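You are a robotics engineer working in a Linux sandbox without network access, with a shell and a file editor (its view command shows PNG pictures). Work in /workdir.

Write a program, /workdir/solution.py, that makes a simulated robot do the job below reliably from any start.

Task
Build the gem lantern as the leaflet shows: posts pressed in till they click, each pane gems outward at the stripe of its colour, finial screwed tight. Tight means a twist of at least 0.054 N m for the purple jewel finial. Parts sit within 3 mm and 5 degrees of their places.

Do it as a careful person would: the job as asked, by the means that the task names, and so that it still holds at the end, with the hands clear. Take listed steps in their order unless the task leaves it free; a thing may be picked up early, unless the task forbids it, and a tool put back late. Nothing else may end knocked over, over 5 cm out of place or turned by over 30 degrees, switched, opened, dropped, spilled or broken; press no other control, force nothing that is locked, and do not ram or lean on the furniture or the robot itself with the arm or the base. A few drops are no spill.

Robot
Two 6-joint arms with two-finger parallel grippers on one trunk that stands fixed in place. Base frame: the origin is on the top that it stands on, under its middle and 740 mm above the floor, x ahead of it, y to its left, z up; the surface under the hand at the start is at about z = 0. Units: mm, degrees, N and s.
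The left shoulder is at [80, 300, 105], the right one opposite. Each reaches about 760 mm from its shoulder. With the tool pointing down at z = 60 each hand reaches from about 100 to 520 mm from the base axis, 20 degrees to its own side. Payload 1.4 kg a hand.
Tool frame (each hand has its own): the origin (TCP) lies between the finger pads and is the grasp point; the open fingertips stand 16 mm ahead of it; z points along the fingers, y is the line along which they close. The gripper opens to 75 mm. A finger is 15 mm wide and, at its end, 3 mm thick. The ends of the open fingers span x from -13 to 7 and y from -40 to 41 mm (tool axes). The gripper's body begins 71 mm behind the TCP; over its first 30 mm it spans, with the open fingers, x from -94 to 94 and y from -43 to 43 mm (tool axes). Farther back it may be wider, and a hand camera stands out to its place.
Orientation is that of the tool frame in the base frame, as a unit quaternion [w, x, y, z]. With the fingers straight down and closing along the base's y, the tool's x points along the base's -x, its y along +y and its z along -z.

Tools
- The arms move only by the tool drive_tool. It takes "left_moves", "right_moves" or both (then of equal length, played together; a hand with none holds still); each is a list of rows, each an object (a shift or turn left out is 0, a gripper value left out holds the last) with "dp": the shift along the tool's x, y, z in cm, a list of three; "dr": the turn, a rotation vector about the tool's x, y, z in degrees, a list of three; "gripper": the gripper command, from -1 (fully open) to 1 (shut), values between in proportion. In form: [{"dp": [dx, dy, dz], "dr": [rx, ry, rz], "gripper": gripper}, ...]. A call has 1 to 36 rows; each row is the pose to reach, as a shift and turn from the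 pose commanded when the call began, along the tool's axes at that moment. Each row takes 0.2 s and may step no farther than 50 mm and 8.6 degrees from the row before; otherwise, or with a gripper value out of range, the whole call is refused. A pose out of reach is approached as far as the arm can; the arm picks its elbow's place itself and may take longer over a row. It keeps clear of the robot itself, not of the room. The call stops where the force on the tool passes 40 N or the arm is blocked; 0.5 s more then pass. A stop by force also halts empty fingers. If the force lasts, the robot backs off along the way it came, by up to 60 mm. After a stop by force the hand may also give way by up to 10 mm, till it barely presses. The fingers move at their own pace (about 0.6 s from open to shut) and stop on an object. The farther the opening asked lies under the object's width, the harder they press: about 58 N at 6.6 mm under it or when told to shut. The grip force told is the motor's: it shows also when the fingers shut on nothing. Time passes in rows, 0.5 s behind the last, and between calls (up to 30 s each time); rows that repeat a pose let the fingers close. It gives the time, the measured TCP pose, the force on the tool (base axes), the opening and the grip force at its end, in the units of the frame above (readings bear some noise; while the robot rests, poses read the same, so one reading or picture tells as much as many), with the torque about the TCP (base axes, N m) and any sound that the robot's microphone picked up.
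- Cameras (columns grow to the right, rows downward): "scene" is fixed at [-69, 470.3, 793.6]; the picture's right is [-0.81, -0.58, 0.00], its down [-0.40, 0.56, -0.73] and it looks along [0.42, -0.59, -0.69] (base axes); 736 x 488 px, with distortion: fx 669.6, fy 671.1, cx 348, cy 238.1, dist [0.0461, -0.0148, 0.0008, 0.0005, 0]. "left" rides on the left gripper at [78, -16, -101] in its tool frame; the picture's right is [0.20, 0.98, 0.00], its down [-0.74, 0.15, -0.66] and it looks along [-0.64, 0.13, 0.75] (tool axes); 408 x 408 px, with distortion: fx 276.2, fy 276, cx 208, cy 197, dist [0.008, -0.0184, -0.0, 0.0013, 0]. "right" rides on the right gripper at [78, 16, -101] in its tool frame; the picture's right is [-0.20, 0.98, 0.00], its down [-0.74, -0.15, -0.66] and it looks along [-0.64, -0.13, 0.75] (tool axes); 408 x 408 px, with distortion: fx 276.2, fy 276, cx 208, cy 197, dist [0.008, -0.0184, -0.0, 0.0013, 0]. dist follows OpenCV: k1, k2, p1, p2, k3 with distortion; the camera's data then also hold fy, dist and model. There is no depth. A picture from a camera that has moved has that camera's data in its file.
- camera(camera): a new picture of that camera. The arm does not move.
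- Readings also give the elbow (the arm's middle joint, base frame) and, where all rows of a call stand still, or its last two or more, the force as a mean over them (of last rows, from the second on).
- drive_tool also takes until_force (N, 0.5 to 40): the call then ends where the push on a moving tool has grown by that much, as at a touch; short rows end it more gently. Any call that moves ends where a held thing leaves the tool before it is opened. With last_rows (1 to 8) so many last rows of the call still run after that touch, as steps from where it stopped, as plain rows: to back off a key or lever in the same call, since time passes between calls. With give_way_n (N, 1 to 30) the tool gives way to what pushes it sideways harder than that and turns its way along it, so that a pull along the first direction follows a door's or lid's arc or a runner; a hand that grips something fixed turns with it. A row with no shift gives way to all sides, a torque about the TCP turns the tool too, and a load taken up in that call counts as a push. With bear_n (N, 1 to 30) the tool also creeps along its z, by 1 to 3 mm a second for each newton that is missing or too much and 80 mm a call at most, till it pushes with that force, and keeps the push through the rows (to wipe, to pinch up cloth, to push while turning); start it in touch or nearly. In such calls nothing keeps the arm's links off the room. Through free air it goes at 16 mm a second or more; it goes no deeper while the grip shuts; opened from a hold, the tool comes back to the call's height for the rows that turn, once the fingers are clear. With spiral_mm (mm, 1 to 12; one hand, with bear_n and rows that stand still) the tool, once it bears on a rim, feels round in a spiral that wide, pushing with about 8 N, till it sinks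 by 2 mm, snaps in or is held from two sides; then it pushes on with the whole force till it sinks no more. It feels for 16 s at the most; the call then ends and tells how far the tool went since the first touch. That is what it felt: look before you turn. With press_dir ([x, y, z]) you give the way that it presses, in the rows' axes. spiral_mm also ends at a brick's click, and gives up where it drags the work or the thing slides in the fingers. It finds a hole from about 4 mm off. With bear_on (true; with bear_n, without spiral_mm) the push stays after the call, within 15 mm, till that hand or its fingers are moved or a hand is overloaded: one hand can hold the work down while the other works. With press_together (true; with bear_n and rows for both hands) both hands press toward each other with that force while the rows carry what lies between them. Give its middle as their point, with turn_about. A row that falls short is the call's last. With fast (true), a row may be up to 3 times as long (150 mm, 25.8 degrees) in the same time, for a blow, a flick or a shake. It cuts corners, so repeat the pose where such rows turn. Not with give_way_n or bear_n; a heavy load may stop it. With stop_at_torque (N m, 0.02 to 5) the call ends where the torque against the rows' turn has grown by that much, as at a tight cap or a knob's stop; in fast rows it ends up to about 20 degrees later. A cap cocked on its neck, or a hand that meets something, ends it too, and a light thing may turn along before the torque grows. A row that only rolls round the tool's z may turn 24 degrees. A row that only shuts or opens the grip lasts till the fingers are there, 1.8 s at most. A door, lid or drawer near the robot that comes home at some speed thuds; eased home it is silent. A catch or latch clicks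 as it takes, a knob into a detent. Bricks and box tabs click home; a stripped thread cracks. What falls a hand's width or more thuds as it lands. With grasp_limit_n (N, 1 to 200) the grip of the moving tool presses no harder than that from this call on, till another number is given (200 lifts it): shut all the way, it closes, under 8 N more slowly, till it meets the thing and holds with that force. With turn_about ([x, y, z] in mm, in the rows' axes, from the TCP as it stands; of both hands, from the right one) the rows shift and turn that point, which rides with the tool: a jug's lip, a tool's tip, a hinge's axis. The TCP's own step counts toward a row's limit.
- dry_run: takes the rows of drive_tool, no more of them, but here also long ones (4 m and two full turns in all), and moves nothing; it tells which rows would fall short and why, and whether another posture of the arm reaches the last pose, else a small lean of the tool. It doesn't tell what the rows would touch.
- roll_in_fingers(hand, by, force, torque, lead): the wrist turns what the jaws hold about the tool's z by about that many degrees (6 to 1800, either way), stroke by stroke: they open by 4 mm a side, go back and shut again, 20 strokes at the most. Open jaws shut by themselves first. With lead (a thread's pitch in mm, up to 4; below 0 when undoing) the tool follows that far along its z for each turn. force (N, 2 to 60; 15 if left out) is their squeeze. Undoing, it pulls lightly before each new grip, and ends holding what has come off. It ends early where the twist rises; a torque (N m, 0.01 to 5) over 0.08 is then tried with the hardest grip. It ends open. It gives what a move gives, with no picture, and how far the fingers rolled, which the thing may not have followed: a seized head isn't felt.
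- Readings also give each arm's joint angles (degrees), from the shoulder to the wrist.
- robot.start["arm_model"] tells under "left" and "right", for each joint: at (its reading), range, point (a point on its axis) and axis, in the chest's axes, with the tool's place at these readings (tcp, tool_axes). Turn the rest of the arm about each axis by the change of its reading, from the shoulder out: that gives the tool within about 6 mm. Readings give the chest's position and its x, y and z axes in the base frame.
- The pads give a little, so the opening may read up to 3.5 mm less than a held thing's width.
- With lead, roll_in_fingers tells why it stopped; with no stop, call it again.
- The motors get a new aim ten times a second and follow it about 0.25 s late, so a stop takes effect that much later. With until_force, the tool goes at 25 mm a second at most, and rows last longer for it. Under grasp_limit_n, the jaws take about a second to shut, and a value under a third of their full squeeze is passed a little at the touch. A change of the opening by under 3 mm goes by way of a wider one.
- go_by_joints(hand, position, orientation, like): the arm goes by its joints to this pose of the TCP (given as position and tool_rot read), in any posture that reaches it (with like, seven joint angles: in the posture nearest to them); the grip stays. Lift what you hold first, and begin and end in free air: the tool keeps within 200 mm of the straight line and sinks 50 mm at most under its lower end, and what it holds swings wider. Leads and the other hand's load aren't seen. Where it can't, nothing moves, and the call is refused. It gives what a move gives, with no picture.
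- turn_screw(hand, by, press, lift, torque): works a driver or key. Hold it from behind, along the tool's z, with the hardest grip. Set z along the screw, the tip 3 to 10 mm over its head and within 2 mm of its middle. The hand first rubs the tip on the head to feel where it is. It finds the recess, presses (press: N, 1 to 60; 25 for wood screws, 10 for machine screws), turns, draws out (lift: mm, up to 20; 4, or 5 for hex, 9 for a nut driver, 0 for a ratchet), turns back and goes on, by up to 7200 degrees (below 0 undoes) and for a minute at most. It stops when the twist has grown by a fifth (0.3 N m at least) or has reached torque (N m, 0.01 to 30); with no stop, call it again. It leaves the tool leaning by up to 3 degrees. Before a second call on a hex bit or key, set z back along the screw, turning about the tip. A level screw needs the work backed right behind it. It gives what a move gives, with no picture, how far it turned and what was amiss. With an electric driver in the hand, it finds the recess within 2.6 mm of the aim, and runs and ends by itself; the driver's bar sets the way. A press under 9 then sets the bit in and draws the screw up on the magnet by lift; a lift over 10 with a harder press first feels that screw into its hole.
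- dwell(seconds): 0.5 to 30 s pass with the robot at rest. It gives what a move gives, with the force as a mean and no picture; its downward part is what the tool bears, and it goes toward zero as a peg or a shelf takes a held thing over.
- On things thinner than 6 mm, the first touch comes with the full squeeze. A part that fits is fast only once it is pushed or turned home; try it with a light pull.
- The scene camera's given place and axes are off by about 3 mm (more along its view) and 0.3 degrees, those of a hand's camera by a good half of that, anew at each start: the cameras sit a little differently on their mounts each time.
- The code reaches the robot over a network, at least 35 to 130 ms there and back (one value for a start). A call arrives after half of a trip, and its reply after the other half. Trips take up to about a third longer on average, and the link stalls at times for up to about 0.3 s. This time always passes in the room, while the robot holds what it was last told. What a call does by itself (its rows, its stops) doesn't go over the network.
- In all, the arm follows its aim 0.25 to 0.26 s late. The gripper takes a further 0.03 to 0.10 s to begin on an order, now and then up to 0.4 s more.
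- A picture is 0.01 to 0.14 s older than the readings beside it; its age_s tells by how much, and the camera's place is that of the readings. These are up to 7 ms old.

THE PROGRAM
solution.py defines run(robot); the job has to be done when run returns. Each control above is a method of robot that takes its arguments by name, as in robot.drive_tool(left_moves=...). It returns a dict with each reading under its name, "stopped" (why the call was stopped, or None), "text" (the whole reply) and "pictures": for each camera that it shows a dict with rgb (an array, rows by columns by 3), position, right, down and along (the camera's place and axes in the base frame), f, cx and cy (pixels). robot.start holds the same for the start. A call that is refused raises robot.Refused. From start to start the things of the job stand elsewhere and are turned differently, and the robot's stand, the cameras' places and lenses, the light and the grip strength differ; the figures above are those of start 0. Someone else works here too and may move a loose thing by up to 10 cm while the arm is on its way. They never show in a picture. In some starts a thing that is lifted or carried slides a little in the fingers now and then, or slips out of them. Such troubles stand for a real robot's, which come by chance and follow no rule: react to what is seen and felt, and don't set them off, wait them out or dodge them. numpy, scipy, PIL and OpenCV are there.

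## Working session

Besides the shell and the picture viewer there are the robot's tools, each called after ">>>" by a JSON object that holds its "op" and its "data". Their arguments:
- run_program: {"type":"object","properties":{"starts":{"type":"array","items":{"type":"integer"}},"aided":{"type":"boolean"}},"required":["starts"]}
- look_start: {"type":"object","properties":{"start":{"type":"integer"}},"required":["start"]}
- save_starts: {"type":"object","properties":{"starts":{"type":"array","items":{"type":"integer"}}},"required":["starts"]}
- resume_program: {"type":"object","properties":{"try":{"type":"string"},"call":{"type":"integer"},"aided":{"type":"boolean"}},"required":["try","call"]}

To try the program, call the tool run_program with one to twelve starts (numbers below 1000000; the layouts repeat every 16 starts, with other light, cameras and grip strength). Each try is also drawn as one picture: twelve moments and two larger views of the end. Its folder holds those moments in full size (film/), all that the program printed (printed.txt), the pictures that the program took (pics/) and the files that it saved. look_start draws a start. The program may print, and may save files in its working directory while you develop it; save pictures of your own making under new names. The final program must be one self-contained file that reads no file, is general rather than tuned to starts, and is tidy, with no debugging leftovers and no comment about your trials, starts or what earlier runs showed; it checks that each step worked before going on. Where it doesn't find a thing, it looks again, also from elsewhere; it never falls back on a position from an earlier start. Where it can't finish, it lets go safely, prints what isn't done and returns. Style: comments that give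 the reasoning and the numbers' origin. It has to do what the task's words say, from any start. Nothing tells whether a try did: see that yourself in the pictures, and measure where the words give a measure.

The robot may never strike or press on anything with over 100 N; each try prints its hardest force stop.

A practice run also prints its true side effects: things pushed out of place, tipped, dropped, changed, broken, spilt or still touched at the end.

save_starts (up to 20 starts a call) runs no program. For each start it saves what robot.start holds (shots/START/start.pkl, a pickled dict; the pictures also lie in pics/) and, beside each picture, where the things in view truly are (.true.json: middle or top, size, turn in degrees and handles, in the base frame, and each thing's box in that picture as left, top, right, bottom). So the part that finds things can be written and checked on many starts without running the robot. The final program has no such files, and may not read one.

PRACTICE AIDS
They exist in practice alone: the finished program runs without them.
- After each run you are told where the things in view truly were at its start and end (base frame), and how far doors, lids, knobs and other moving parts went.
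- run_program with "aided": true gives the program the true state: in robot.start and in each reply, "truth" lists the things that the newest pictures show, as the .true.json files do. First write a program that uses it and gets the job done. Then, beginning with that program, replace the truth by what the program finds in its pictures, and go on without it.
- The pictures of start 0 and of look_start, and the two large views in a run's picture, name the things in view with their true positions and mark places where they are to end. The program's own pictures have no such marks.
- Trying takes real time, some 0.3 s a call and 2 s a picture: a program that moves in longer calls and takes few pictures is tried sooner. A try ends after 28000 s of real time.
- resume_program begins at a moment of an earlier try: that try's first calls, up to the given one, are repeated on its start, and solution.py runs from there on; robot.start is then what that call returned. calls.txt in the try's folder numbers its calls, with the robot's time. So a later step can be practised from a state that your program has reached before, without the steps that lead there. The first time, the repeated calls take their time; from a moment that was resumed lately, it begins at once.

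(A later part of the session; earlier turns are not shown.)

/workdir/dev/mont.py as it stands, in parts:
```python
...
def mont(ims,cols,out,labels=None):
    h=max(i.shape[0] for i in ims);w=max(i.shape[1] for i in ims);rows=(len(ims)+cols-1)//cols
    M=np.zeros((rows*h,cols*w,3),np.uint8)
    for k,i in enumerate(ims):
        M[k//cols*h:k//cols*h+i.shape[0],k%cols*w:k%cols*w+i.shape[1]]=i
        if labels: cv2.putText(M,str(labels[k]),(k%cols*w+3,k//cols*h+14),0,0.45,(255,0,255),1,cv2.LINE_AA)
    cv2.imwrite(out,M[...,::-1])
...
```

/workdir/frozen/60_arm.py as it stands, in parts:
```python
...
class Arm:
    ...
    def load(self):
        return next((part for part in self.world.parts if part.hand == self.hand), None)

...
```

```bash
cd /workdir/dev && python3 - <<'E'
import json,glob,numpy as np,cv2
from PIL import Image
from mont import mont
d='/workdir/runs/048_start1022/pics/'
ims=[];lab=[]
for f in sorted(glob.glob(d+'*.png')):
    if 'scene' in f or int(f.split('/')[-1][:3])<44: continue
    j=json.load(open(f[:-3]+'json'))
    v=np.array([41,-161,29])-j['position'];z=v@j['along'];u=j['cx']+j['f']*(v@j['right'])/z;w=j['cy']+j['f']*(v@j['down'])/z
    if z>0 and -10<u<418 and -10<w<418 and len(ims)<10:
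        im=np.array(Image.open(f).convert('RGB'));cv2.circle(im,(int(u),int(w)),4,(255,0,0),1)
        ims.append(cv2.resize(im[::-1,::-1],(340,340)));lab.append(f.split('/')[-1])
mont(ims,5,'/workdir/tmp/b.png',lab)
E
cat ../src/70_find.py ../src/75_scout.py
```

```text
# ---------------------------------------------------------------- finding things

def grid(*axes):
    """All combinations of some lists of values, one flat array for each list."""
    return [values.ravel() for values in np.meshgrid(*axes, indexing="ij")]


def top_view(picture, camera, xs, ys, height):
    """The picture's log colours on a level plane, and where the picture covers that plane."""
    points = np.stack(np.broadcast_arrays(xs[:, None], ys[None, :], float(height)), -1)
    local = carry(inv(camera), points)
    pixels = picture.pixel(local)
    return sample(picture.tone, pixels), picture.holds(pixels) & (local[..., 2] > 30), points


def plinth_in(picture, camera):
    """The plinth's pose in the camera's parent frame, from the pattern of its four stripes."""
    cell = 3.0
    xs, ys = np.arange(-400, 400, cell), np.arange(-800, 500, cell)
    tone, covered, _ = top_view(picture, camera, xs, ys, PLINTH_TOP)
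    hue = tone[..., 1:] - cv2.blur(tone[..., 1:], (61, 61)) / 2
    maps = {}
    for colour in STRIPE_YAW:
        own = PAINT_TONE[PAINTS.index(colour), 1:] - [0.04, 0.1]
        likeness = np.clip(hue @ own / (own @ own) * 2 - 0.5, 0, 1) * (unit(hue) @ unit(own) > 0.85)
        maps[colour] = (likeness * covered).astype(np.float32)
    window = np.stack(np.meshgrid(*[np.arange(-30, 31) * cell] * 2, indexing="ij"), -1)
    best = (0.0, None)
    for yaw in range(0, 360, 6):
        total = 0
        for colour, side in STRIPE_YAW.items():
            u, v = np.moveaxis(np.abs(window @ yawed(yaw + side)[:2, :2] - [57, 0]), -1, 0)
            stripe, around = (u < 7) & (v < 30), (u < 16) & (v < 42)
            kernel = stripe / stripe.sum() - (around & ~stripe) / (around & ~stripe).sum()
            total = total + np.maximum(cv2.filter2D(maps[colour], -1, kernel), 0)
        i, j = np.unravel_index(total.argmax(), total.shape)
        if total[i, j] > best[0]:
            best = total[i, j], shift(xs[i], ys[j], PLINTH_TOP) @ yawed(yaw)
    return best[1] if best[0] > 1.3 else None  # one stripe alone scores 1 at the most


# For each kind of part: the radius of the patch that it makes from above, and its attitudes at rest.
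# Besides the plain ones, a candle rests on rim and flame, and a finial on its collar or crown.
PATCH = {"candle": 19, "post": 16, "pane": 38, "roof": 58, "finial": 11}
ATTITUDES = {"candle": [(0, [0]), (90, range(0, 360, 24)), (131, range(0, 360, 30))],
             "post": [(0, range(0, 90, 30)), (90, range(0, 360, 15))],
             "pane": [(90, range(0, 180, 15)), (-90, range(0, 180, 15))],
             "roof": [(0, range(0, 90, 15))],
             "finial": [(0, [0, 22]), (180, [0, 22]),
                        *((tilt, range(0, 360, 30)) for tilt in (72, 90, 131))]}


def ring_mean(values, weights, inner, outer):
    """The weighted mean between two radii round each cell, and the mean weight there."""
    span = np.arange(-int(outer), int(outer) + 1)
    radius = np.hypot(*np.meshgrid(span, span))
    ring = ((radius >= inner) & (radius <= outer)).astype(np.float32)
    total, weight = (cv2.filter2D(image.astype(np.float32), -1, ring / ring.sum(),
                                  borderType=cv2.BORDER_CONSTANT) for image in (values * weights, weights))
    return total / np.maximum(weight, 0.01), weight


def patches_in(view, part):
    """Places where bare table, board or plinth should be, but something of a part's colour and size is.

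    Only the table ahead of the robot is searched. The clearest patches come first.
    """
    picture, camera, scene = view
    cell = 3.0
    radius = PATCH[part.kind] / cell
    nearest = at(dict(scene)[STAND])[0]
    tone, covered, points = top_view(picture, camera, np.arange(nearest, 330, cell),
                                     np.arange(WALL_Y, BOARD_Y[1] + 35, cell), 25)
    expected = np.full(covered.shape, -1)
    expected[covered] = cast(scene, at(camera), points[covered] - at(camera))[1][:, 3]
    bare, odd, tint = np.zeros(covered.shape, bool), np.zeros_like(tone), np.zeros(3)
    for paint in map(PAINTS.index, ["room", "wood"] + ["black"] * bool(part.hint)):
        area = ndimage.binary_erosion(expected == paint)
        if area.sum() > 4 * np.pi * radius**2 + 500 and PAINTS[paint] != "black":
            usual = np.median(tone[area], 0)
            odd[area], tint = tone[area] - usual, usual - PAINT_TONE[paint]
        else:
            odd[area] = tone[area] - tint - PAINT_TONE[paint]
        bare |= area
    # Shadows and grain are wider than the part, so a wide median takes them out.
    coarse = cv2.medianBlur(np.clip(odd * 100 + 128, 0, 255).astype(np.uint8), 2 * int(3 * radius) + 1)
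    unusual = np.clip(norm((odd - (coarse - 128.0) / 100) / [0.09, 0.04, 0.045]) - 1, 0, 1)
    alike = 0
    for paint in {solid.paint for solid in part.shape.solids if solid.radius > 14}:
        leeway = 0.07 + 0.3 * norm(PAINT_TONE[paint, 1:])
        distance = norm((tone - tint - PAINT_TONE[paint]) / [0.45, leeway, leeway])
        alike = np.maximum(alike, np.clip(2.3 - distance, 0, 1))
    inside, seen = ring_mean(unusual * alike, bare, 0, radius)
    around, free = ring_mean(unusual * alike, bare, 1.6 * radius, 2.8 * radius)
    strength = (inside - 1.5 * around) * np.sqrt(np.maximum(seen, 0)) * (0.7 + 0.3 * free)
    patches = []
    while strength.max() > 0.22 and len(patches) < 6:
        patches.append(points[np.unravel_index(strength.argmax(), strength.shape)])
        strength[norm(points - patches[-1]) < 40 + PATCH[part.kind]] = 0
    return patches


def over_board(points):
    """How far points lie inside the board's outline; negative outside."""
    x, y = points[..., 0], points[..., 1]
    return np.min([x - BOARD_X[0], BOARD_X[1] - x, y - BOARD_Y[0], BOARD_Y[1] - y], 0)


def resting(shape, pose):
    """The pose, raised or lowered until the shape touches the table or the board."""
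    points = carry(pose, np.vstack([shape.point, shape.corners]))
    return shift(0, 0, (BOARD_TOP * (over_board(points) > 0) - points[:, 2]).max()) @ pose


def guesses_at(part, eye, patch):
    """Poses in which a part may rest so that its middle is seen in line with a patch."""

    def in_line(height):
        return eye + (patch - eye) * (eye[2] - height) / (eye - patch)[2]

    def off_centre(floor):
        return np.abs(in_line(floor + part.shape.bulk[2])[:2]).max()

    shape, guesses = part.shape, []
    inward = [over_board(patch + step) - over_board(patch) for step in np.eye(3)]
    on_edge = abs(over_board(patch)) < PATCH[part.kind] + 15
    floors = [0, BOARD_TOP] if on_edge else [BOARD_TOP * (over_board(patch) > 0)]
    if part.hint:  # what slips over the lantern stays on the plinth; the roof stays on the posts
        lantern = PLINTH_TOP + POST_HEIGHT * (part.kind == "roof")
        floors = ([floor for floor in floors if off_centre(floor) > 66]
                  + [lantern] * bool(off_centre(lantern) < 80)) or floors
    for tilt, yaws in ATTITUDES[part.kind]:
        stances = [(np.eye(4), floor) for floor in floors]
        if on_edge and tilt == 0:
            # Half on the board and half on the table, it leans away from the board.
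            lean = np.degrees(BOARD_TOP / (1.4 * PATCH[part.kind]))
            stances.append((turn(np.cross(inward, UP) * lean), 0))
        for (lean, floor), yaw in itertools.product(stances, yaws):
            pose = lean @ yawed(yaw) @ about(1, tilt) @ shift(-shape.bulk)
            guesses.append(shift(in_line(floor - carry(pose, shape.corners)[:, 2].min())) @ pose)
    return guesses


Fit = collections.namedtuple("Fit", "merit share pose spread")


def spread_of(*sigma):
    return np.diag(np.square(sigma, dtype=float) + 1e-6)


def fit(view, shape, pose, spread):
    """Fits a shape to one view, from a guess with some covariance (in mm and degrees)."""
    picture, camera, scene = view
    total = np.zeros(6)
    for step in range(3):
        edges = Edges(picture, camera, [(shape, pose), *scene], 0)
        if edges.count < 8:
            return Fit(0, 0, pose, spread)
        move = edges.best_move(-total, spread, wide=step == 0)
        total += move
        pose = shift(move[:3]) @ pivot(edges.centre, turn(move[3:])) @ pose
    narrowed = inv(inv(spread) + edges.evidence(move, 0.6)[0])
    # An edge proves little where a known thing has one too.
    sides = np.vstack([edges.pixel - 2 * edges.across, edges.pixel + 2 * edges.across])
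    before, after = np.split(cast(scene, at(camera), picture.rays(sides) @ camera[:3, :3].T)[1], 2)
    edges.vote[(before != after).any(1)] *= 0.1
    return Fit(edges.merit(move, move - total, spread), edges.share(move), pose, narrowed)


def ranked(fits):
    return sorted(fits, key=lambda one: -one.merit)


def fits_at(view, part, patch):
    """How well each attitude of a part explains a patch, the best first."""
    aside = 3 + PATCH[part.kind] / 4
    rise, lean = (4, 7) if part.hint else (1, 3)  # what has fallen may lean on something
    spread = spread_of(aside, aside, rise, lean, lean, 8)
    guesses = guesses_at(part, at(view.camera), patch)
    fits = ranked(fit(view, part.shape, guess, spread) for guess in guesses)
    if part.kind == "post":  # the patch may be anywhere along it
        guesses = [fits[0].pose @ shift(0, 0, slide) @ pivot(POST.middle, about(0, flip))
                   for slide, flip in zip(*grid(range(-45, 46, 15), (0, 180)))]
        fits += [fit(view, POST, guess, spread) for guess in guesses]
    return ranked(fits)


def refit(view, shape, old):
    """Takes a fit on to another view, whose camera's place is about 1 mm off."""
    return fit(view, shape, old.pose, 2 * old.spread + spread_of(1, 1, 0.5, 1, 1, 1))


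def face_hue(view, pose):
    """The colour of a pane's gems, as a direction, weighted by how much of them shows."""
    ys, zs = grid(np.linspace(-24, 24, 9), np.linspace(28, 90, 9))
    points = carry(pose, np.c_[np.full(len(ys), 3.0), ys, zs])
    pixels = view.picture.pixel(carry(inv(view.camera), points))
    eye = at(view.camera)
    shows = (cast(view.scene, eye, points - eye)[0] > 1) & view.picture.holds(pixels)
    hues = sample(view.picture.tone, pixels[None])[0, :, 1:] - PAINT_TONE[PAINTS.index("white"), 1:]
    return shows @ hues / len(shows)


DOUBTFUL, CLEAR = 7, 14  # merits: fits to grain, shadows or the leaflet's drawings reach about 8


class Scout:
    """Looks: gets its bearings, finds the parts and measures them from close by."""

    def __init__(self, world, arms):
        self.world, self.arms = world, arms

    def viewpoint(self, hand, points, distance, swing, ignore=None):
        """The cost and the joint angles of a hand's best view of some points.

        The tool points at the first from about this distance, `swing` degrees round from the
        arm's side.
        """
        world = self.world
        toward = points[0] - at(world.links(hand)[0])
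        yaws, pitches, extra = grid(np.arange(-90, 91, 15), np.arange(-30, 61, 10), (0, 40, 90, 150))
        poses = hold(points[0], np.degrees(np.arctan2(toward[1], toward[0])) + yaws, pitches)
        at(poses)[:] -= (distance + extra)[:, None] * poses[:, :3, 2]
        joints = world.joints_for(hand, poses)
        cost = np.abs(yaws - swing) / 30 + np.abs(pitches) / 25 + extra / 30
        # Parts that are not found yet stand up to 75 mm high.
        usable = np.flatnonzero((joint_room(joints) > 4) & (at(poses)[:, 2] > 100))
        if len(usable):
            gaps = Obstacles(world, hand, other_parked=True).hand_gaps(joints[usable], FULL_OPEN)
            usable = usable[gaps.min(1) > min(distance / 4, 39)]
        if not len(usable):
            return np.inf, None
        others = [(part.shape, world.pose(part)) for part in world.known() if part is not ignore]
        for point in points:
            cost[usable] += 3 * (cast(others, point, at(poses[usable] @ world.mount[hand]) - point)[0] < 1)
        best = usable[cost[usable].argmin()]
        return cost[best], joints[best]

    def look_at(self, points, distance, swing=0, ignore=None, hands=HANDS):
        """A picture by the hand that gets the best view, or None if neither gets one."""
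        options = {hand: self.viewpoint(hand, points, distance, swing, ignore) for hand in hands}
        ways = {hand: norm(points[0] - at(self.world.tool(hand))) for hand in hands}
        for hand in sorted(hands, key=lambda hand: options[hand][0] + ways[hand] / 400):
            if options[hand][1] is not None:
                self.arms[OTHER[hand]].park()
                path = self.arms[hand].route(options[hand][1], FULL_OPEN)
                if path is not None:
                    self.arms[hand].follow(path, FULL_OPEN)
                    return self.world.look(hand)
        return None

    def close_ups(self, part, pose):
        """Pictures from two or three sides of a place where a part may be."""
        points = [carry(pose, part.shape.middle), carry(pose, [0, 0, 3])]
        for swing in (-45, 45, 0):
            picture = self.look_at(points, 90, swing, part)
            if picture:
                yield picture

    def sweep(self):
        """Pictures of the whole table, with the raised arms swung to ever other sides."""
        for heading in (ASIDE, 35, -75):
            for arm in self.arms.values():
                arm.park(heading)
            yield self.world.snap("scene")

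    def survey(self, near):
        """Pictures by the hands of one stretch of the table after another."""
        xs, ys = grid((-170, 0, 170), range(-450, 401, 170))
        for point in sorted(np.c_[xs, ys, np.full(len(xs), 25.0)], key=lambda point: norm(point - near)):
            picture = self.look_at([point], 200)
            if picture:
                yield picture

    def lookouts(self):
        """A picture of the table by each hand, from high enough to be safe wherever the board is."""
        for hand, arm in self.arms.items():
            arm.follow(joint_path([TUCKED, LOOKOUT])[0])
            yield self.world.snap(hand)
            arm.follow(joint_path([LOOKOUT, TUCKED])[0])

    def get_bearings(self):
        """Finds the board and what stands on it, and learns the errors of both arms there."""
        world = self.world
        self.expect_kit()
        found = self.find_board(Picture("scene", world.robot.start["pictures"]["scene"]))
        for hand, arm in self.arms.items():
            start = world.joints[hand]
            arm.follow(joint_path([start, raised(start, 20), TUCKED])[0], FULL_OPEN)
        if not found:
            # The hands look first: no arm may swing aside before the side wall's place is known.
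            found = any(map(self.find_board, self.lookouts()))
            world.plinth_hidden = not any(map(self.find_board, self.sweep()))
            if world.plinth_hidden and not found:
                raise Stuck("the plinth is nowhere to be seen on its board")
        self.check_plinth()
        world.plinth.built = True
        # Until it is seen, the leaflet is taken to stand as near behind the board as it can.
        world.put(world.leaflet, shift(BOARD_X[1] + 20, 0, 0), np.zeros(6))
        views = [view for hand in HANDS for view in self.calibrate(hand)]
        hues = unit([sum(face_hue(view, pose) for view in views) for pose in HOLDERS])
        self.fill_holders(max(itertools.permutations(STRIPE_YAW), key=lambda colours: np.sum(
            hues * unit([PAINT_TONE[PAINTS.index(colour + " gems"), 1:] for colour in colours]))))
        self.find_leaflet()

    def expect_kit(self):
        """Expects the parts for which the board has places; each is looked at before it is taken."""
        world = self.world
        world.put(world.plinth, shift(0, 0, PLINTH_TOP), [0.3, 0.3, 0, 0, 0, 0.1])
        for post, y in zip(world.posts, RACK_Y):
            world.put(post, shift(RACK_X, y, RACK_TOP), [0.7, 0.7, 0.1, 0.3, 0.3, 1.5])
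        self.fill_holders(STRIPE_YAW)

    def fill_holders(self, colours):
        for colour, pose in zip(colours, HOLDERS):
            self.world.put(self.world.panes[colour], pose, [1, 1, 0.1, 0.1, 1.5, 0.7])

    def find_board(self, picture):
        """Tells whether a picture shows the plinth on its board, and places the robot by them."""
        world = self.world
        rough, before = plinth_in(picture, world.camera(picture)), world.belief()
        if rough is None:
            return False
        stand = world.pose(world.plinth) @ inv(rough) @ world.pose(world.stand)
        world.put(world.stand, stand, [20, 20, 0, 0, 0, 3])
        if all((world.measure(picture, part) or 0) > 0.65 for part in (world.plinth, None)):
            return True
        world.return_to(before)
        return False

    def calibrate(self, hand):
        """Views of the plinth from several sides, and of the panes, teach the world an arm's errors.

        If the plinth was moved meanwhile, they have taught it wrong ones.
        """
        world = self.world
        panes = np.array([HOLDER_X, SIDE[hand] * 250, 60])
        for _ in range(3):
            before, middle, views = world.belief(), at(world.pose(world.plinth)), []
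            for point, distance, swing in ((middle, 220, 0), (middle, 150, 50), (middle, 130, -50),
                                           (panes, 170, 0)):
                picture = self.look_at([point], distance, swing, world.plinth, [hand])
                views += [world.view(picture)] if picture else []
            self.arms[hand].park()
            views.append(world.view(world.look("scene")))
            if not world.plinth_gone and norm(at(world.pose(world.plinth)) - middle) < 3:
                return views
            world.return_to(before)
            self.check_plinth()
        raise Stuck(f"the {hand} hand's pictures don't agree with the scene's")

    def find_leaflet(self):
        """The leaflet stands somewhere behind the board, within reach of the wrists."""
        best = Fit(DOUBTFUL, 0, self.world.pose(self.world.leaflet), None)
        self.world.forget(self.world.leaflet)
        for picture in self.sweep():
            view = self.world.view(picture)
            best = ranked([best, *(fit(view, LEAFLET, shift(x, y, 0), spread_of(15, 20, 0, 0, 0, 5))
                                   for x, y in zip(*grid((200, 255), range(-150, 151, 50))))])[0]
            if best.share > 0.65:
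                break
        self.world.put(self.world.leaflet, best.pose, np.zeros(6))

    def check_plinth(self):
        """Makes sure where the plinth is; whatever stands on it goes along. Returns the picture."""
        world = self.world
        picture = world.look("scene")
        if not world.plinth_gone:
            return picture
        last = world.pose(world.plinth)
        for picture in self.survey(at(last)) if world.plinth_hidden else self.sweep():
            before, tries = world.belief(), []
            for x, y, yaw in zip(*grid(range(-100, 101, 25), range(-100, 101, 25), (0, -25, 25))):
                if np.hypot(x, y) < 115:
                    world.put(world.plinth, shift(x, y, 0) @ last @ yawed(yaw), [10, 10, 1, 1, 1, 10])
                    tries.append((world.measure(picture, world.plinth) or 0, world.pose(world.plinth)))
                    world.return_to(before)
            share, pose = max(tries, key=lambda one: one[0])
            if share > 0.75:
                world.put(world.plinth, pose, [1.5, 1.5, 1, 1, 1, 1])
                world.plinth_gone = False
                return world.look("scene")
        raise Stuck("the plinth is nowhere to be seen")

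    def check_loose_parts(self, needed):
        """Makes sure where the parts are that lie about: somebody may have moved one."""
        world = self.world
        picture = self.check_plinth()
        loose = [part for part in (world.roof, world.candle, world.finial)
                 if not part.built and not part.base]
        for part in loose:
            if part in world.known():
                share = world.track(picture, part)
                if share is not None and share < 0.4:
                    part.hint = spot_of(world, part)
                    world.forget(part)
        for part in dict.fromkeys([*loose, needed]):
            if part not in world.known():
                self.find(part)
                part.hint = None

    def sightings_in(self, picture, part):
        """Fits that may be a part, the best first."""
        view = self.world.view(picture)
        fits = [fits_at(view, part, patch)[0] for patch in patches_in(view, part)]
        return ranked(one for one in fits if one.merit > DOUBTFUL and one.share > 0.62)

    def sightings(self, part, near):
        """Clear sightings in the scene's pictures, then doubtful ones, then those of the hands."""
        doubtful = []
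        for picture in self.sweep():
            fits = self.sightings_in(picture, part)
            doubtful += fits
            yield from (one for one in fits if one.merit > CLEAR)
        yield from ranked(doubtful)
        for picture in self.survey(near):
            yield from self.sightings_in(picture, part)

    def find(self, part):
        """Searches for a part, at its hint first. Each place is examined twice at the most."""
        near = np.zeros(3)
        if part.hint:
            pose = self.world.place(part.hint)
            if self.confirm(part, pose, part.hint.base):
                return
            near = at(pose)
        tried = []
        for sighting in self.sightings(part, near):
            place = carry(sighting.pose, part.shape.bulk)
            if sum(norm(place - old) < 25 for old in tried) < 1 + (sighting.merit > CLEAR):
                tried.append(place)
                if self.examine(part, sighting.pose):
                    return
        raise Stuck(f"the {part.name} is nowhere to be seen")

    def confirm(self, part, pose, base):
        """Tells whether a part is at about a pose after all, and believes so if it is."""
        world = self.world
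        world.put(part, pose, [2, 2, 2, 2, 2, 5], base)
        shares = []
        for picture in self.close_ups(part, pose):
            shares += filter(None, [world.track(picture, part)])
            if len(shares) == 2 or min(shares, default=1) < 0.45:
                break
        if shares and np.mean(shares) > 0.66:
            return True
        world.forget(part)
        return False

    def examine(self, part, rough):
        """Works out from close by whether a part is there and how it lies; believes so if it is.

        A fit counts once another view bears it out. That one may show only half of the edges, as
        glossy faces take on the colour of what they mirror.
        """
        world = self.world
        place, fits = carry(rough, part.shape.bulk), []
        for picture in self.close_ups(part, rough):
            view = world.view(picture)
            pairs = [(old, refit(view, part.shape, old)) for old in fits[:12]]
            if pairs:
                old, new = max(pairs, key=lambda pair: pair[0].merit + pair[1].merit)
                if old.merit + new.merit > 2 * CLEAR and all(
                        one.merit > DOUBTFUL and one.share > 0.5 for one in (old, new)):
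                    world.put(part, new.pose, [1.5, 1.5, 1, 2, 2, 4])
                    return True
            patches = [patch for patch in patches_in(view, part) if 8 < norm((patch - place)[:2]) < 40]
            for patch in (place, *patches[:1]):
                fits = ranked(fits + fits_at(view, part, patch))
        return False
```

View /workdir/tmp/b.png

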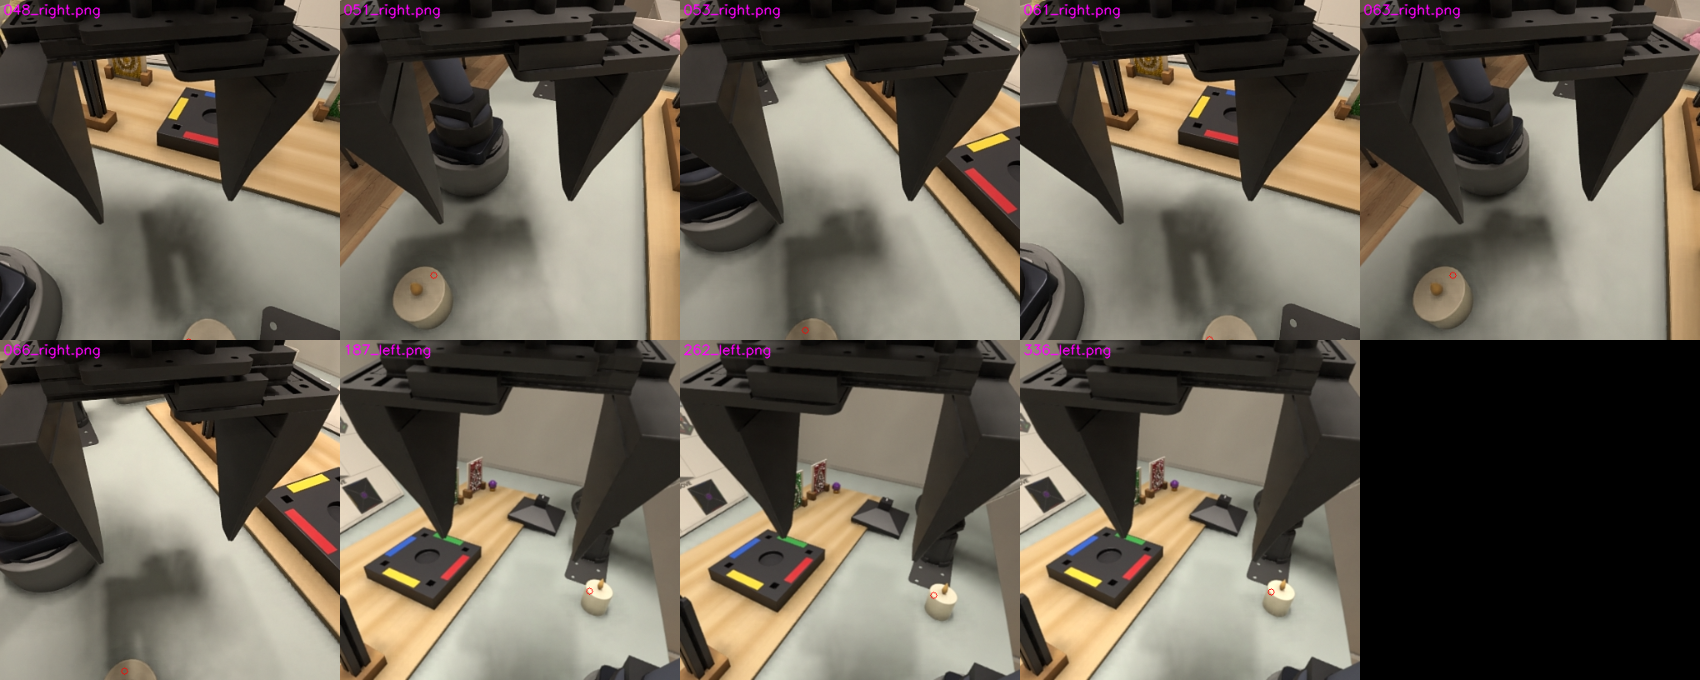

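```bash
cd /workdir && cat dev/harness.py dev/lib.py dev/lg.sh dev/tr.sh dev/ed.py; cat src/50_room.py
```

```text
"""development wrapper: logs calls, pictures and beliefs"""
import glob,pickle,sys,os,time,types,traceback,json
import numpy as np
def load():
    src=''.join(open(f).read() for f in sorted(glob.glob('/workdir/frozen/*.py')))
    fn=os.path.abspath('all.py') if '/runs/' in os.getcwd() else '/workdir/tmp/all.py'
    open(fn,'w').write(src)
    m=types.ModuleType('sol');sys.modules['sol']=m;exec(compile(src,fn,'exec'),m.__dict__);return m
S=load()
np.set_printoptions(precision=1,suppress=True,linewidth=200)
def fmt(P): return '%s r%s'%(S.at(P).round(1),np.r_[np.degrees(P[:2,2]),S.yaw_of(P)].round(1))
class Rec:
    def __init__(s,robot,start=None,n0=0):
        s.r=robot;s.start=start or robot.start;s.Refused=robot.Refused;s.n=n0;s.world=None;s.truth={};s.open=None;s.file=open('rec2.pkl','wb');s.t=0
        s.note(robot.start);s.t0=time.time();pickle.dump(s.start,open('start.pkl','wb'))
    def note(s,r):
        for t in r.get('truth') or []:
            if isinstance(t,dict) and 'name' in t and 'centre' in t:
                o=s.truth.get(t['name']);s.truth[t['name']]=t
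                if o and 'post' not in t['name'] and (np.abs(np.subtract(o['centre'],t['centre'])).max()>1.5 or abs(o.get('tilt',0)-t.get('tilt',0))>2):
                    O=[b for n,b in s.truth.items() if 'project board' in n][0]['centre']
                    print('   TRUE',t['name'],np.array(t['centre'])-[O[0]-35,O[1],0],t.get('yaw'),t.get('tilt'))
    def flush(s):
        if s.open is not None:
            w=s.world;d=s.open;s.open=None
            d['cam']=w.camera(S.Picture(d['camera'],d['data']));d['parts']={p.name:w.pose(p) for p in w.known()};d['belief']=belief(w)
            d['data']={k:v for k,v in d['data'].items() if k!='rgb'};pickle.dump(('pic',d),s.file);s.file.flush()
    def __getattr__(s,name):
        def call(**kw):
            s.flush()
            r=getattr(s.r,name)(**kw);s.n+=1
            who='>'.join(f.name for f in traceback.extract_stack() if f.filename.endswith('all.py') and f.name not in('run','drive','snap','build','attempt','install','advance','seat'))
            pickle.dump(('log',(s.n,name,kw,{k:v for k,v in r.items() if k!='pictures'})),s.file)
            if name=='camera':
                c=kw['camera'];s.open=dict(n=s.n,camera=c,data=r['pictures'][c],truth=r.get('truth'),who=who);print(s.n,'PIC',c,who)
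            else:
                h=kw.get('hand') or ('left' if 'left_moves' in kw else 'right');s.t=r['time_s']
                extra=[l for l in r['text'].split('\n') if not l.startswith(('left_','right_','chest','time_s','head','left joints','right joints'))]
                f=r.get(h+'_mean force',r[h+'_contact_force'])
                print(s.n,h[0].upper(),who,len(kw.get(h+'_moves',[])),' '.join('%s=%s'%(k,v) for k,v in kw.items() if 'moves' not in k and 'dir' not in k),'t%.0f'%r['time_s'],np.array(r[h+'_position']),'F',np.array(f),'tz %.2f'%r[h+'_ft_torque'][2],'w',r[h+'_width'],'g%.0f'%r[h+'_gripper_force'],'STOP '+r['stopped'] if r['stopped'] else '',' '.join(extra)[:300])
            s.note(r)
            return r
        return call
def enc(v):
    if isinstance(v,S.Part): return ('part',v.name)
    if isinstance(v,S.Spot): return ('spot',[enc(x) for x in v])
    return v
def dec(w,v):
    if isinstance(v,tuple) and v and v[0]=='part': return [q for q in w.parts if q.name==v[1]][0]
    if isinstance(v,tuple) and v and v[0]=='spot': return S.Spot(*[dec(w,x) for x in v[1]])
    return v
def belief(w):
    return dict(state=w.state.copy(),spread=w.spread.astype(np.float64),mount=dict(w.mount),told=dict(w.told),joints=dict(w.joints),width=dict(w.width),
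        parts=[{k:enc(v) for k,v in p.__dict__.items() if k!='shape'} for p in w.parts])
def restore(w,b):
    w.state=b['state'].copy();w.spread=b['spread'].copy();w.mount=dict(b['mount']);w.told=dict(b['told']);w.joints=dict(b['joints']);w.width=dict(b['width'])
    for p,d in zip(w.parts,b['parts']): p.__dict__.update({k:dec(w,v) for k,v in d.items()})
def spy(owner,name,after=None,before=None):
    f=getattr(owner,name,None)
    if f is None: return
    def g(*a,**k):
        if before: before(*a,**k)
        r=f(*a,**k)
        if after: after(r,*a,**k)
        return r
    setattr(owner,name,g)
def instrument(rec):
    W=S.World;init=W.__init__;meas=W.measure
    def i2(self,robot): init(self,robot);rec.world=self
    def m2(self,picture,part=None,*a,**k):
        c0=self.camera(picture)
        sh=meas(self,picture,part,*a,**k)
        if sh is not None:
            print('      ',part.name if part else 'board','%.2f'%sh,(fmt(self.pose(part))+' sd%s'%np.sqrt(np.diag(self.spread)[self.slot[part]]) if part else ''),'dcam',S.at(self.camera(picture))-S.at(c0),'own %s'%self.state[self.slot[part]] if part and part.hand else '')
        return sh
    W.__init__=i2;W.measure=m2
    spy(S,'plan',lambda r,w,p,g:print('PLAN',p.name,[(m.hand,round(float(m.cost),1),round(180-S.tilt_of(m.grasp))) for m in r]))
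    spy(S,'misfit',lambda r,w,p,g:r<3 and print('SEATED',p.name,r<=1,round(r,2),fmt(S.inv(w.pose(g.base)@g.pose)@w.pose(p))))
    spy(S.Transfer,'lift_off',lambda r,T:print('     LIFT_OFF',r))
    spy(S.Transfer,'strain',lambda r,T,h:print('     strain at %.1f: %.1f slack %.1f'%(h,r,T.slack),S.at(S.inv(T.goal())@T.world.pose(T.part))))
    spy(S.Transfer,'on_stud',lambda r,T:print('     ON_STUD',r))
    spy(S.Scout,'examine',lambda r,s,p,P:print('EXAMINED',p.name,r,fmt(P),fmt(s.world.pose(p)) if r else ''))
    spy(S,'fits_at',lambda r,v,p,x:print('     fits',p.name,x,[(round(float(f.merit),1),round(f.share,2),round(S.tilt_of(f.pose))) for f in r[:3]]))
    spy(S.Builder,'advance',before=lambda B,p,g:checkpoint(rec,str(rec.n),B.arms))
    spy(S.Screw,'__init__',before=lambda s,w,arms:checkpoint(rec,str(rec.n),arms))
    spy(S.Scout,'get_bearings',lambda r,s:checkpoint(rec,str(rec.n),s.arms))
def session(robot,body,start=None,n0=0):
    out=sys.stdout;sys.stdout=open('out.txt','w',1)
    def p2(*a): print('!',*a);print(rec.n,*a,file=out)
    S.print=p2
    rec=Rec(robot,start,n0);instrument(rec);c0=time.process_time()
    try: body(rec)
    except Exception: traceback.print_exc(file=sys.stdout);print(traceback.format_exc()[-400:],file=out)
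    rec.flush();rec.file.close()
    print('calls',rec.n,'real %.0f'%(time.time()-rec.t0),'cpu %.0f'%(time.process_time()-c0),file=out)
    sys.stdout=out
def true_pose(rec,part):
    O=[t for n,t in rec.truth.items() if 'project board' in n][0]['centre']
    t=[t for n,t in rec.truth.items() if part.name in n]
    if t: return S.shift(np.array(t[0]['centre'])-[O[0]-35,O[1],0])@S.yawed(t[0]['yaw'])@S.shift(0,0,-t[0]['size'][2]/2)
def checkpoint(rec,name,arms):
    rec.flush();os.makedirs('ck',exist_ok=True);pickle.dump(dict(n=rec.n,belief=belief(rec.world),aims={h:a.aim for h,a in arms.items()},truth=rec.truth),open(f'ck/{name}.pkl','wb'));print('CK',name)
def resumed(robot,run,n,body=None):
    d=glob.glob('/workdir/runs/'+run)[0];c=pickle.load(open(f'{d}/ck/{n}.pkl','rb'))
    def b(rec):
        rec.truth={**c['truth'],**rec.truth}
        B=S.Builder(rec);restore(B.world,c['belief'])
        for h,a in B.arms.items(): a.aim=c['aims'][h]
        if body: return body(rec,B)
        S.Builder=lambda robot:B;S.run(rec)
    session(robot,b,pickle.load(open(d+'/start.pkl','rb')),c['n'])
def with_drops(names,seed=0):
    """test aid: opens the gripper once on the way for each of these parts"""
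    todo=set(names);follow=S.Arm.follow
    def f(arm,path,width=None):
        p=arm.load()
        if p and p.name in todo:
            todo.discard(p.name);rng=np.random.default_rng([seed,len(todo),int(abs(arm.world.state).sum()*1000)])
            t=rng.uniform(0.05,1);k=max(int(len(path)*t),3);follow(arm,path[:k]);print('! TESTDROP',p.name,round(t,2),fmt(arm.world.pose(p)))
            arm.grip(S.GRIPS[p.kind].width+14);arm.grip(0,rows=6)
        return follow(arm,path,width)
    S.Arm.follow=f
def with_shove(rec,when,way,off=4):
    """test aid: the left hand pushes the plinth away behind the program's back"""
    B1=S.Builder(rec);w1=B1.world;q0=dict(w1.joints);B1.scout.get_bearings()
    def sync(src,dst):
        dst.world.hear(src.world.reply)
        for a in dst.arms.values(): a.relax()
    def shove():
        a=B1.arms['left'];back=w1.joints['left'].copy();d=S.unit(np.r_[way,0]);n=np.cross(S.UP,d)
        p0=-d*84+n*off+[0,0,26];p1=p0+d*(14+S.norm(way));to=p0-S.at(w1.links('left')[0]);yaw=np.degrees(np.arctan2(to[1],to[0]))
        P=lambda p:S.hold(p,yaw,12)
        a.travel(P(p0+[0,0,45]),10);a.line(P(p0),10);a.line(P(p1),5,touching=True);a.relax();a.line(P(p1-8*d+[0,0,60]),10)
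        w1.forget(w1.plinth);a.travel(back,75);print('! TESTSHOVE',when,way)
    if when=='early': shove()
    for h,a in B1.arms.items(): a.travel(S.TUCKED);a.follow(S.joint_path([w1.joints[h],S.raised(q0[h],20),q0[h]])[0],75)
    rec.flush();B2=S.Builder(rec);todo=[1]
    def once(*a,**k):
        if todo: todo.pop();sync(B2,B1);shove();sync(B1,B2)
    spy(S.Scout,'find_board',lambda r,s,p:sync(B1,B2) if B2.world.reply is rec.start else 0)
    if when=='calibrate': spy(S.Scout,'calibrate',before=once)
    if when=='carry': spy(S.Transfer,'hover',before=once)
    S.Builder=lambda robot:B2;S.run(rec)
import glob,pickle,sys
exec(compile(''.join(open(f).read() for f in sorted(glob.glob('/workdir/src/*.py'))).replace('self.count = len(keep)','self.count = len(keep); self.kept = keep'),'/workdir/tmp/all.py','exec'))
open('/workdir/tmp/all.py','w').write(''.join(open(f).read() for f in sorted(glob.glob('/workdir/src/*.py'))))
from mont import mont,up
np.set_printoptions(precision=2,suppress=True,linewidth=170)
def overlay(pic,cam,scene,s=3,box=None,gamma=.7,bodies=None):
    im=up(pic.rgb,s,None,gamma).copy()
    for b,(sh,_) in enumerate(scene):
        if PAINTS[sh.solids[0].paint]=='robot' or (bodies is not None and b not in bodies): continue
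        e=Edges(pic,cam,scene,b)
        if not e.count: continue
        e.search(5);ok=e._kernel(np.zeros(6),0.9).max(-1)>.2
        for p,o in zip(e.pixel,ok):
            cv2.circle(im,tuple(np.round(((p+.5)*s-.5)*8).astype(int).tolist()),max(6,int(2.5*s)),(0,255,255) if o else (255,0,0),-1,cv2.LINE_AA,3)
    if box is not None:
        box=[int(max(0,b*s)) for b in box];im=im[box[1]:box[3],box[0]:box[2]]
    return im[::-1,::-1].copy() if pic.camera!='scene' else im
def fit_rel(pic,cam,scene,body,sig,movecam):
    "independent fit; moves the camera (movecam) or the body"
    sh,pose=scene[body];c=carry(pose,sh.middle)
    if movecam:
        J=np.eye(6);d=c-at(cam);J[:3,3:]=np.radians(np.cross(np.eye(3),d).T);S=J@np.diag(np.square(sig))@J.T
    else: S=np.diag(np.square(sig))*1.
    tot=np.zeros(6);sc=list(scene)
    for it in range(4):
        e=Edges(pic,cam,sc,body)
        if e.count<8: return None,0,None
        m=e.best_move(-tot,S,it==0);tot+=m
        M=shift(m[:3])@pivot(e.centre,turn(m[3:]))
        if movecam: cam=inv(M)@cam
        else: sc[body]=(sh,M@sc[body][1])
    return (cam if movecam else sc[body][1]),e.share(m),e
MOUNT0={h:np.array([[SIDE[h]*0.2034,-0.7385,-0.6428,77.6],[0.9791,SIDE[h]*0.1534,SIDE[h]*0.1335,-SIDE[h]*16.2],[0,-0.6565,0.7543,-100.6],[0,0,0,1]]) for h in HANDS}
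def truth_things(s):
    import json
    T={}
    for c in ['scene','left','right']:
        for t in json.load(open(f'/workdir/shots/{s%16}/pics/000_{c}.true.json'))['things']: T[(t['name'],tuple(t.get('centre',[0])))]=t
    return list(T.values())
def static_scene(s):
    O=[t for t in truth_things(s) if 'plinth' in t['name']][0]['centre'];B=shift(O[0],O[1],0)
    sc=[(BOARD,B)]+[(POST,B@shift(RACK_X,y,RACK_TOP)) for y in RACK_Y]
    sc+=[(pane_shape(c),B@shift(HOLDER_X,y,BOARD_TOP)@yawed(180)@about(1,2.)) for c,y in zip(('blue','yellow','green','red'),HOLDER_Y)]
    for t in truth_things(s):
        for k,sh,h in (('candle',CANDLE,57),('roof',ROOF,62),('finial',FINIAL,32)):
            if k in t['name']: sc.append((sh,shift(t['centre'])@yawed(t['yaw'])@shift(0,0,-h/2)))
    return sc
def own_mask(h,cam,w=75):
    T=cam@inv(MOUNT0[h]);return [(FINGER_MASK[s],T@shift(0,s*w/2,0)) for s in(-1,1)]+[(PALM_MASK,T)]
def edge_report(views,body,R=3.5,minn=15,filt=None):
    "views: (pic,cam,scene); prints for each model edge where the pictures put it"
    acc={}
    for p,cam,sc in views:
        b=body(sc) if callable(body) else body
        if b is None: continue
        sh,pose=sc[b];e=Edges(p,cam,sc,b)
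        if not e.count: continue
        e.search(8)
        for i,k in enumerate(e.kept): acc.setdefault(sh.line[k],[]).append((e.rate[i,:3]@pose[:3,:3],e.offset[i],e.strength[i]))
    for ln in sorted(acc):
        v=acc[ln]
        if len(v)<minn: continue
        mid=sh.point[sh.line==ln].mean(0);d=sh.along[ln]
        if filt and not filt(sh.solid[ln],mid,d): continue
        A,O,S=map(np.array,zip(*v));a=unit(np.cross(d,np.eye(3)[np.argmin(abs(d))]));b=np.cross(d,a)
        g=np.arange(-R,R+.01,.2);G=np.array([x*a+y*b for x in g for y in g])
        sc=np.array([np.log1p((S*np.exp(-.5*((O-(A@m)[:,None])/.6)**2)).max(1)/.08).mean() for m in G])-0.01*norm(G)**2
        m=G[sc.argmax()];w=np.linalg.eigvalsh(unit(A).T@unit(A)/len(A))
        print(sh.solid[ln],'mid',mid.round(1),'dir',d.round(1),'->',(mid+m).round(1),'n',len(v),'sc %.1f cond %.2f'%(sc.max(),w[1]**.5))
class FakeRobot:
    def __init__(s,start): s.start=start
class Lazy(dict):
    def __missing__(s,k):
        from PIL import Image
        return np.array(Image.open(s['file']))
def load_run(r):
    d=(glob.glob(f'/workdir/runs/{r}') or sorted(glob.glob(f'/workdir/runs/{r}*')))[0]
    if glob.glob(d+'/rec.pkl'): R=pickle.load(open(d+'/rec.pkl','rb'))
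    else:
        R=dict(pics=[],log=[]);f=open(d+'/rec2.pkl','rb')
        while True:
            try: k,v=pickle.load(f)
            except Exception: break
            R['pics' if k=='pic' else 'log'].append(v)
        files=[g for g in sorted(glob.glob(d+'/pics/*.png'),key=lambda g:int(g.split('/')[-1].split('_')[0])) if '/000_' not in g]
        for v,g in zip(R['pics'],files): v['data']=Lazy(v['data'],file=g)
    R['start']=pickle.load(open(d+'/start.pkl','rb'));R['dir']=d;return R
def dec(w,v):
    if isinstance(v,tuple) and v and v[0]=='part': return [q for q in w.parts if q.name==v[1]][0]
    if isinstance(v,tuple) and v and v[0]=='spot': return Spot(*[dec(w,x) for x in v[1]])
    return v
def world_of(R,b):
    w=World(FakeRobot(R['start']))
    w.state=b['state'].copy();w.spread=b['spread'].copy();w.mount=dict(b['mount']);w.told=dict(b['told']);w.joints=dict(b['joints']);w.width=dict(b['width'])
    for p,q in zip(w.parts,b['parts']): p.__dict__.update({k:dec(w,v) for k,v in q.items()})
    return w
def world_at(R,n):
    d=[d for d in R['pics'] if d['n']<=n][-1];return world_of(R,d['belief']),Picture(d['camera'],d['data'])
def world_ck(R,n): return world_of(R,pickle.load(open(R['dir']+f'/ck/{n}.pkl','rb'))['belief'])
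def ideal_world(s):
    w=World(FakeRobot(pickle.load(open(f'/workdir/shots/{s}/start.pkl','rb'))));T=truth_things(s)
    O=[t for t in T if 'plinth' in t['name']][0]['centre'];w.put(w.stand,shift(-O[0],-O[1],0),[0]*6)
    w.put(w.plinth,shift(0,0,33),[.1]*6)
    for p,y in zip(w.posts,RACK_Y): w.put(p,shift(RACK_X,y,RACK_TOP),[.1]*6)
    for c,y in zip(("blue", "yellow", "green", "red"), HOLDER_Y): w.put(w.panes[c],shift(HOLDER_X, y, BOARD_TOP) @ yawed(180)@about(1,2.),[.1]*6)
    t=[t for t in T if 'gem lantern leaflet' in t['name']]
    w.put(w.leaflet,w.pose(w.stand)@shift(t[0]['centre'][:2],0)@yawed(t[0]['yaw']+90)@shift(-96,0,0) if t else shift(215,20,0),[.1]*6)
    return w
def tune(make,par,views,sig,rounds=3,steps=(-1.2,-.6,-.25,.25,.6,1.2),fixed=()):
    "views: (pic,cam,scene) with the body first"
    def score(par):
        sh=make(**par);t=0
        for p,cam,sc in views:
            e=Edges(p,cam,[(sh,sc[0][1])]+sc[1:],0)
            if e.count: e.search(3);t+=(e.score(np.zeros(6),.6)-1.2*e.vote.sum())
        return t
    for r in range(rounds):
        sh=make(**par);shs=[]
        for p,cam,sc in views:
            sc[0]=(sh,sc[0][1]);P,s,e=fit_rel(p,cam,sc,0,sig,False);shs.append(round(s,2))
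            if P is not None: sc[0]=(sh,P)
        best=score(par);print(shs,round(best))
        for k in par:
            if k in fixed: continue
            c=[(score({**par,k:par[k]+d}),par[k]+d) for d in steps]+[(best,par[k])]
            best,par[k]=max(c)
        print({k:round(v,2) for k,v in par.items()})
    return par
sys.modules.setdefault('sol',sys.modules[__name__])
#!/bin/bash
# lg.sh RUN from to [grep -v pattern]
awk -v a=$2 -v b=$3 '/^[0-9]+ /{n=$1} n>=a&&n<=b' /workdir/runs/$1/out.txt | grep -vE "${4:-^CK}" | sed -E 's/ dcam \[[^]]*\]//; s/ sd\[[^]]*\]//; s/ +/ /g; s/\[ /[/g' | cut -c1-${W:-190}
#!/bin/bash
# tr.sh RUN 'pattern' k lines : log from the k-th match on
n=$(grep -n "$2" ../runs/$1/out.txt | cut -d: -f1 | sed -n $3p)
sed -n "$n,\$p" ../runs/$1/out.txt | grep -vE "^CK|board 0|board 1|${5:-  plinth|settle}" | awk '/own \[/{if(o++)next} !/own \[/{o=0} 1' | sed -E 's/ dcam \[[^]]*\]//; s/ sd\[[^]]*\]//; s/ +/ /g; s/\[ /[/g; s/ tz [^ ]* w/ w/; s/seat_pane>//; s/ t[0-9]+ / /' | cut -c1-130 | sed -n $4p
def sub(f,*pairs):
    import glob
    p=glob.glob('/workdir/src/'+f+'*')[0];s=open(p).read()
    for a,b in zip(pairs[::2],pairs[1::2]):
        assert s.count(a)==1,(f,s.count(a),a[:80])
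        s=s.replace(a,b)
    open(p,'w').write(s)
def between(f,a,b,new):
    import glob
    p=glob.glob('/workdir/src/'+f+'*')[0];s=open(p).read();i=s.index(a);j=s.index(b,i) if b else len(s)
    open(p,'w').write(s[:i]+new+s[j:])
# ---------------------------------------------------------------- keeping clear

FULL_OPEN = 75.0
TUCKED = np.array([0.0, -40, 95, 70, 90, 0])  # hand high and drawn back
LOOKOUT = np.array([25.0, -10, 95, 85, 90, 0])  # hand 200 mm high, its camera on the table's middle
ASIDE = -30.0  # heading of an arm that is out of the way
PAD = 8.0  # the pads bear this far ahead of the TCP, halfway to the fingertips


def hold(point, yaw, pitch):
    """Tool poses with the pads at a point: yawed, and leaning forward from straight down."""
    return shift(point) @ yawed(yaw) @ about(1, 180.0 - np.asarray(pitch)) @ shift(0, 0, -PAD)


def parked(world, hand, heading=ASIDE):
    """Joint angles of the tucked arm, swung as far toward a heading as the side wall allows."""
    for angle in np.linspace(heading, 0, 7):
        joints = np.r_[angle, TUCKED[1:]]
        if min(at(frame)[1] for frame in world.links(hand, joints)) > WALL_Y + 115:
            break
    return joints


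def hand_balls(hand, width):
    """The gripper, wrist and camera as rows of x, y, z and radius in the tool's frame."""
    corners = finger_corners(1)[1::4]
    balls = []
    for z in (16, 10, 3, -5, -14, -23, -32, -42, -52, -62, -71):
        back, thick = (np.interp(-z, -corners[:, 2], corners[:, k]) for k in (0, 1))
        xs = np.linspace(back, 7, int((7 - back) / 9) + 2)
        outline = [(x, thick) for x in xs] + [(x, y) for x in (back, 7) for y in (0, thick / 2)]
        balls += [(x, side * (width / 2 + y), z, 0) for x, y in outline for side in (-1, 1)]
    # The body's rear edge gets 6 mm extra: it swings that far when a held part sits 3 degrees askew.
    balls += [(x, y, -80, 14 + 6 * (x < -80)) for x in np.linspace(-84, -3, 5) for y in (-32, -11, 11, 32)]
    balls += [(-44, 0, z, r) for z, r in ((-110, 40), (-140, 34), (-170, 40))]
    balls += [(x, -SIDE[hand] * (x + 44) / 8, -112, 8) for x in range(-10, 75, 12)]
    balls += [(86, -SIDE[hand] * 18, -111, 21)]
    return np.array(balls, float)


def outline_balls(shape):
    """A held part as points along its edges."""
    points = np.vstack([shape.corners, shape.point[::4]])
    points = np.unique(points.round(), axis=0)
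    points = points[np.unique((points / 5).round(), axis=0, return_index=True)[1]]
    return np.c_[points, np.zeros(len(points))]


POST_BOX = block((-9, 9), (-9, 9), (0, POST_HEIGHT), "black")
ARM_BASE = lathe(8, [(48, -105), (48, 40)], "robot")
KEEP_OUT = lathe(16, [(90, -105), (90, -10), (48, 40)], "robot")  # the controller's margin round it
# Household things stand beyond the board's left end; the arms stay above them.
ROOM = [block((-170, 380), (430, 680), (0, 110), "room"),
        block((-900, 900), (WALL_Y - 500, WALL_Y), (0, 1500), "room"),
        block((WALL_X, WALL_X + 500), (-900, 1500), (0, 1500), "room")]
ELBOW_BALLS = np.array([[0, 0, 0, 50.0], [-55, 0, 14, 45]])
WRIST_BALLS = np.array([[0, 0, 0, 45.0], [-35, 0, WRIST_LINK, 42],
                        *([-72, y, WRIST_LINK + z, 16] for y in (-20, 20) for z in (-20, 20))])


class Obstacles:
    """What one hand must not touch, as the world is believed to be now."""

    def __init__(self, world, hand, ignore=(), other_parked=False):
        self.world, self.hand = world, hand
        solids = [(solid, np.eye(4)) for solid in BOARD.solids + ROOM]
        solids += [(ARM_BASE, world.links(side)[0]) for side in HANDS]
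        for part in world.known():
            if part not in ignore and (part.base or part).hand != hand:
                own = {"post": [POST_BOX], "plinth": PLINTH.solids[:1]}.get(part.kind, part.shape.solids)
                solids += [(solid, world.pose(part)) for solid in own]
        for part in world.parts:
            if part.hint:  # a lost part may have come to rest anywhere round there, also on top of things
                corners = carry(world.place(part.hint), part.shape.corners)
                spans = np.c_[corners.min(0) - 50, corners.max(0) + [50, 50, 20]]
                solids.append((block(*spans, "room"), np.eye(4)))
        frames = world.links(OTHER[hand], parked(world, OTHER[hand]) if other_parked else None)
        for shape, pose in [*zip(LINK_MASKS[1:], frames[1:]), (WRIST_MASK, frames[-1]),
                            (PALM_MASK, frames[-1]), (PALM_MASK, frames[-1] @ shift(0, 0, 65))]:
            solids += [(solid, pose) for solid in shape.solids]
        self.solids = []
        for solid, pose in solids:
            corners = carry(pose, solid.corners)
            self.solids.append((solid.planes @ inv(pose), corners.min(0), corners.max(0)))

    def gaps(self, poses, balls, enough=40.0):
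        """How far some balls are (up to `enough`): a row for each pose, a column for each thing."""
        points, radii = carry(poses, balls[:, :3]), balls[:, 3]
        low, high = (points - radii[:, None]).min(1), (points + radii[:, None]).max(1)
        gaps = np.full((len(self.solids), len(poses)), enough)
        for gap, (planes, box_low, box_high) in zip(gaps, self.solids):
            gap[:] = np.maximum(box_low - high, low - box_high).max(1)
            near = gap < enough
            if near.any():
                distance = (points[near] @ planes[:, :3].T + planes[:, 3]).max(2) - radii
                gap[near] = np.maximum(gap[near], distance.min(1))
        return np.minimum(np.c_[gaps.T, low[:, 2]], enough)

    def hand_gaps(self, joints, width):
        """The same for hand and arm, at rows of joint angles.

        The hand's gaps to its own arm are added. They count threefold, being known much better.
        """
        frames = self.world.links(self.hand, joints)
        balls = hand_balls(self.hand, width)
        gaps = np.min([self.gaps(frames[-1], balls), self.gaps(frames[3], WRIST_BALLS),
                       self.gaps(frames[2], ELBOW_BALLS)], 0)
        balls = balls[balls[:, 2] > -120]
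        foot, upper_arm, forearm = (carry(inv(frame) @ frames[-1], balls[:, :3]) for frame in frames[:3])
        own = [(foot @ KEEP_OUT.planes[:, :3].T + KEEP_OUT.planes[:, 3]).max(2)]
        for local, length, girth in ((upper_arm, UPPER_ARM, 38), (forearm, FOREARM - 60, 40)):
            local[..., 2] -= np.clip(local[..., 2], 0, length)
            own.append(norm(local) - girth)
        return np.c_[gaps, 3 * (own - balls[:, 3]).min(2).T]
```

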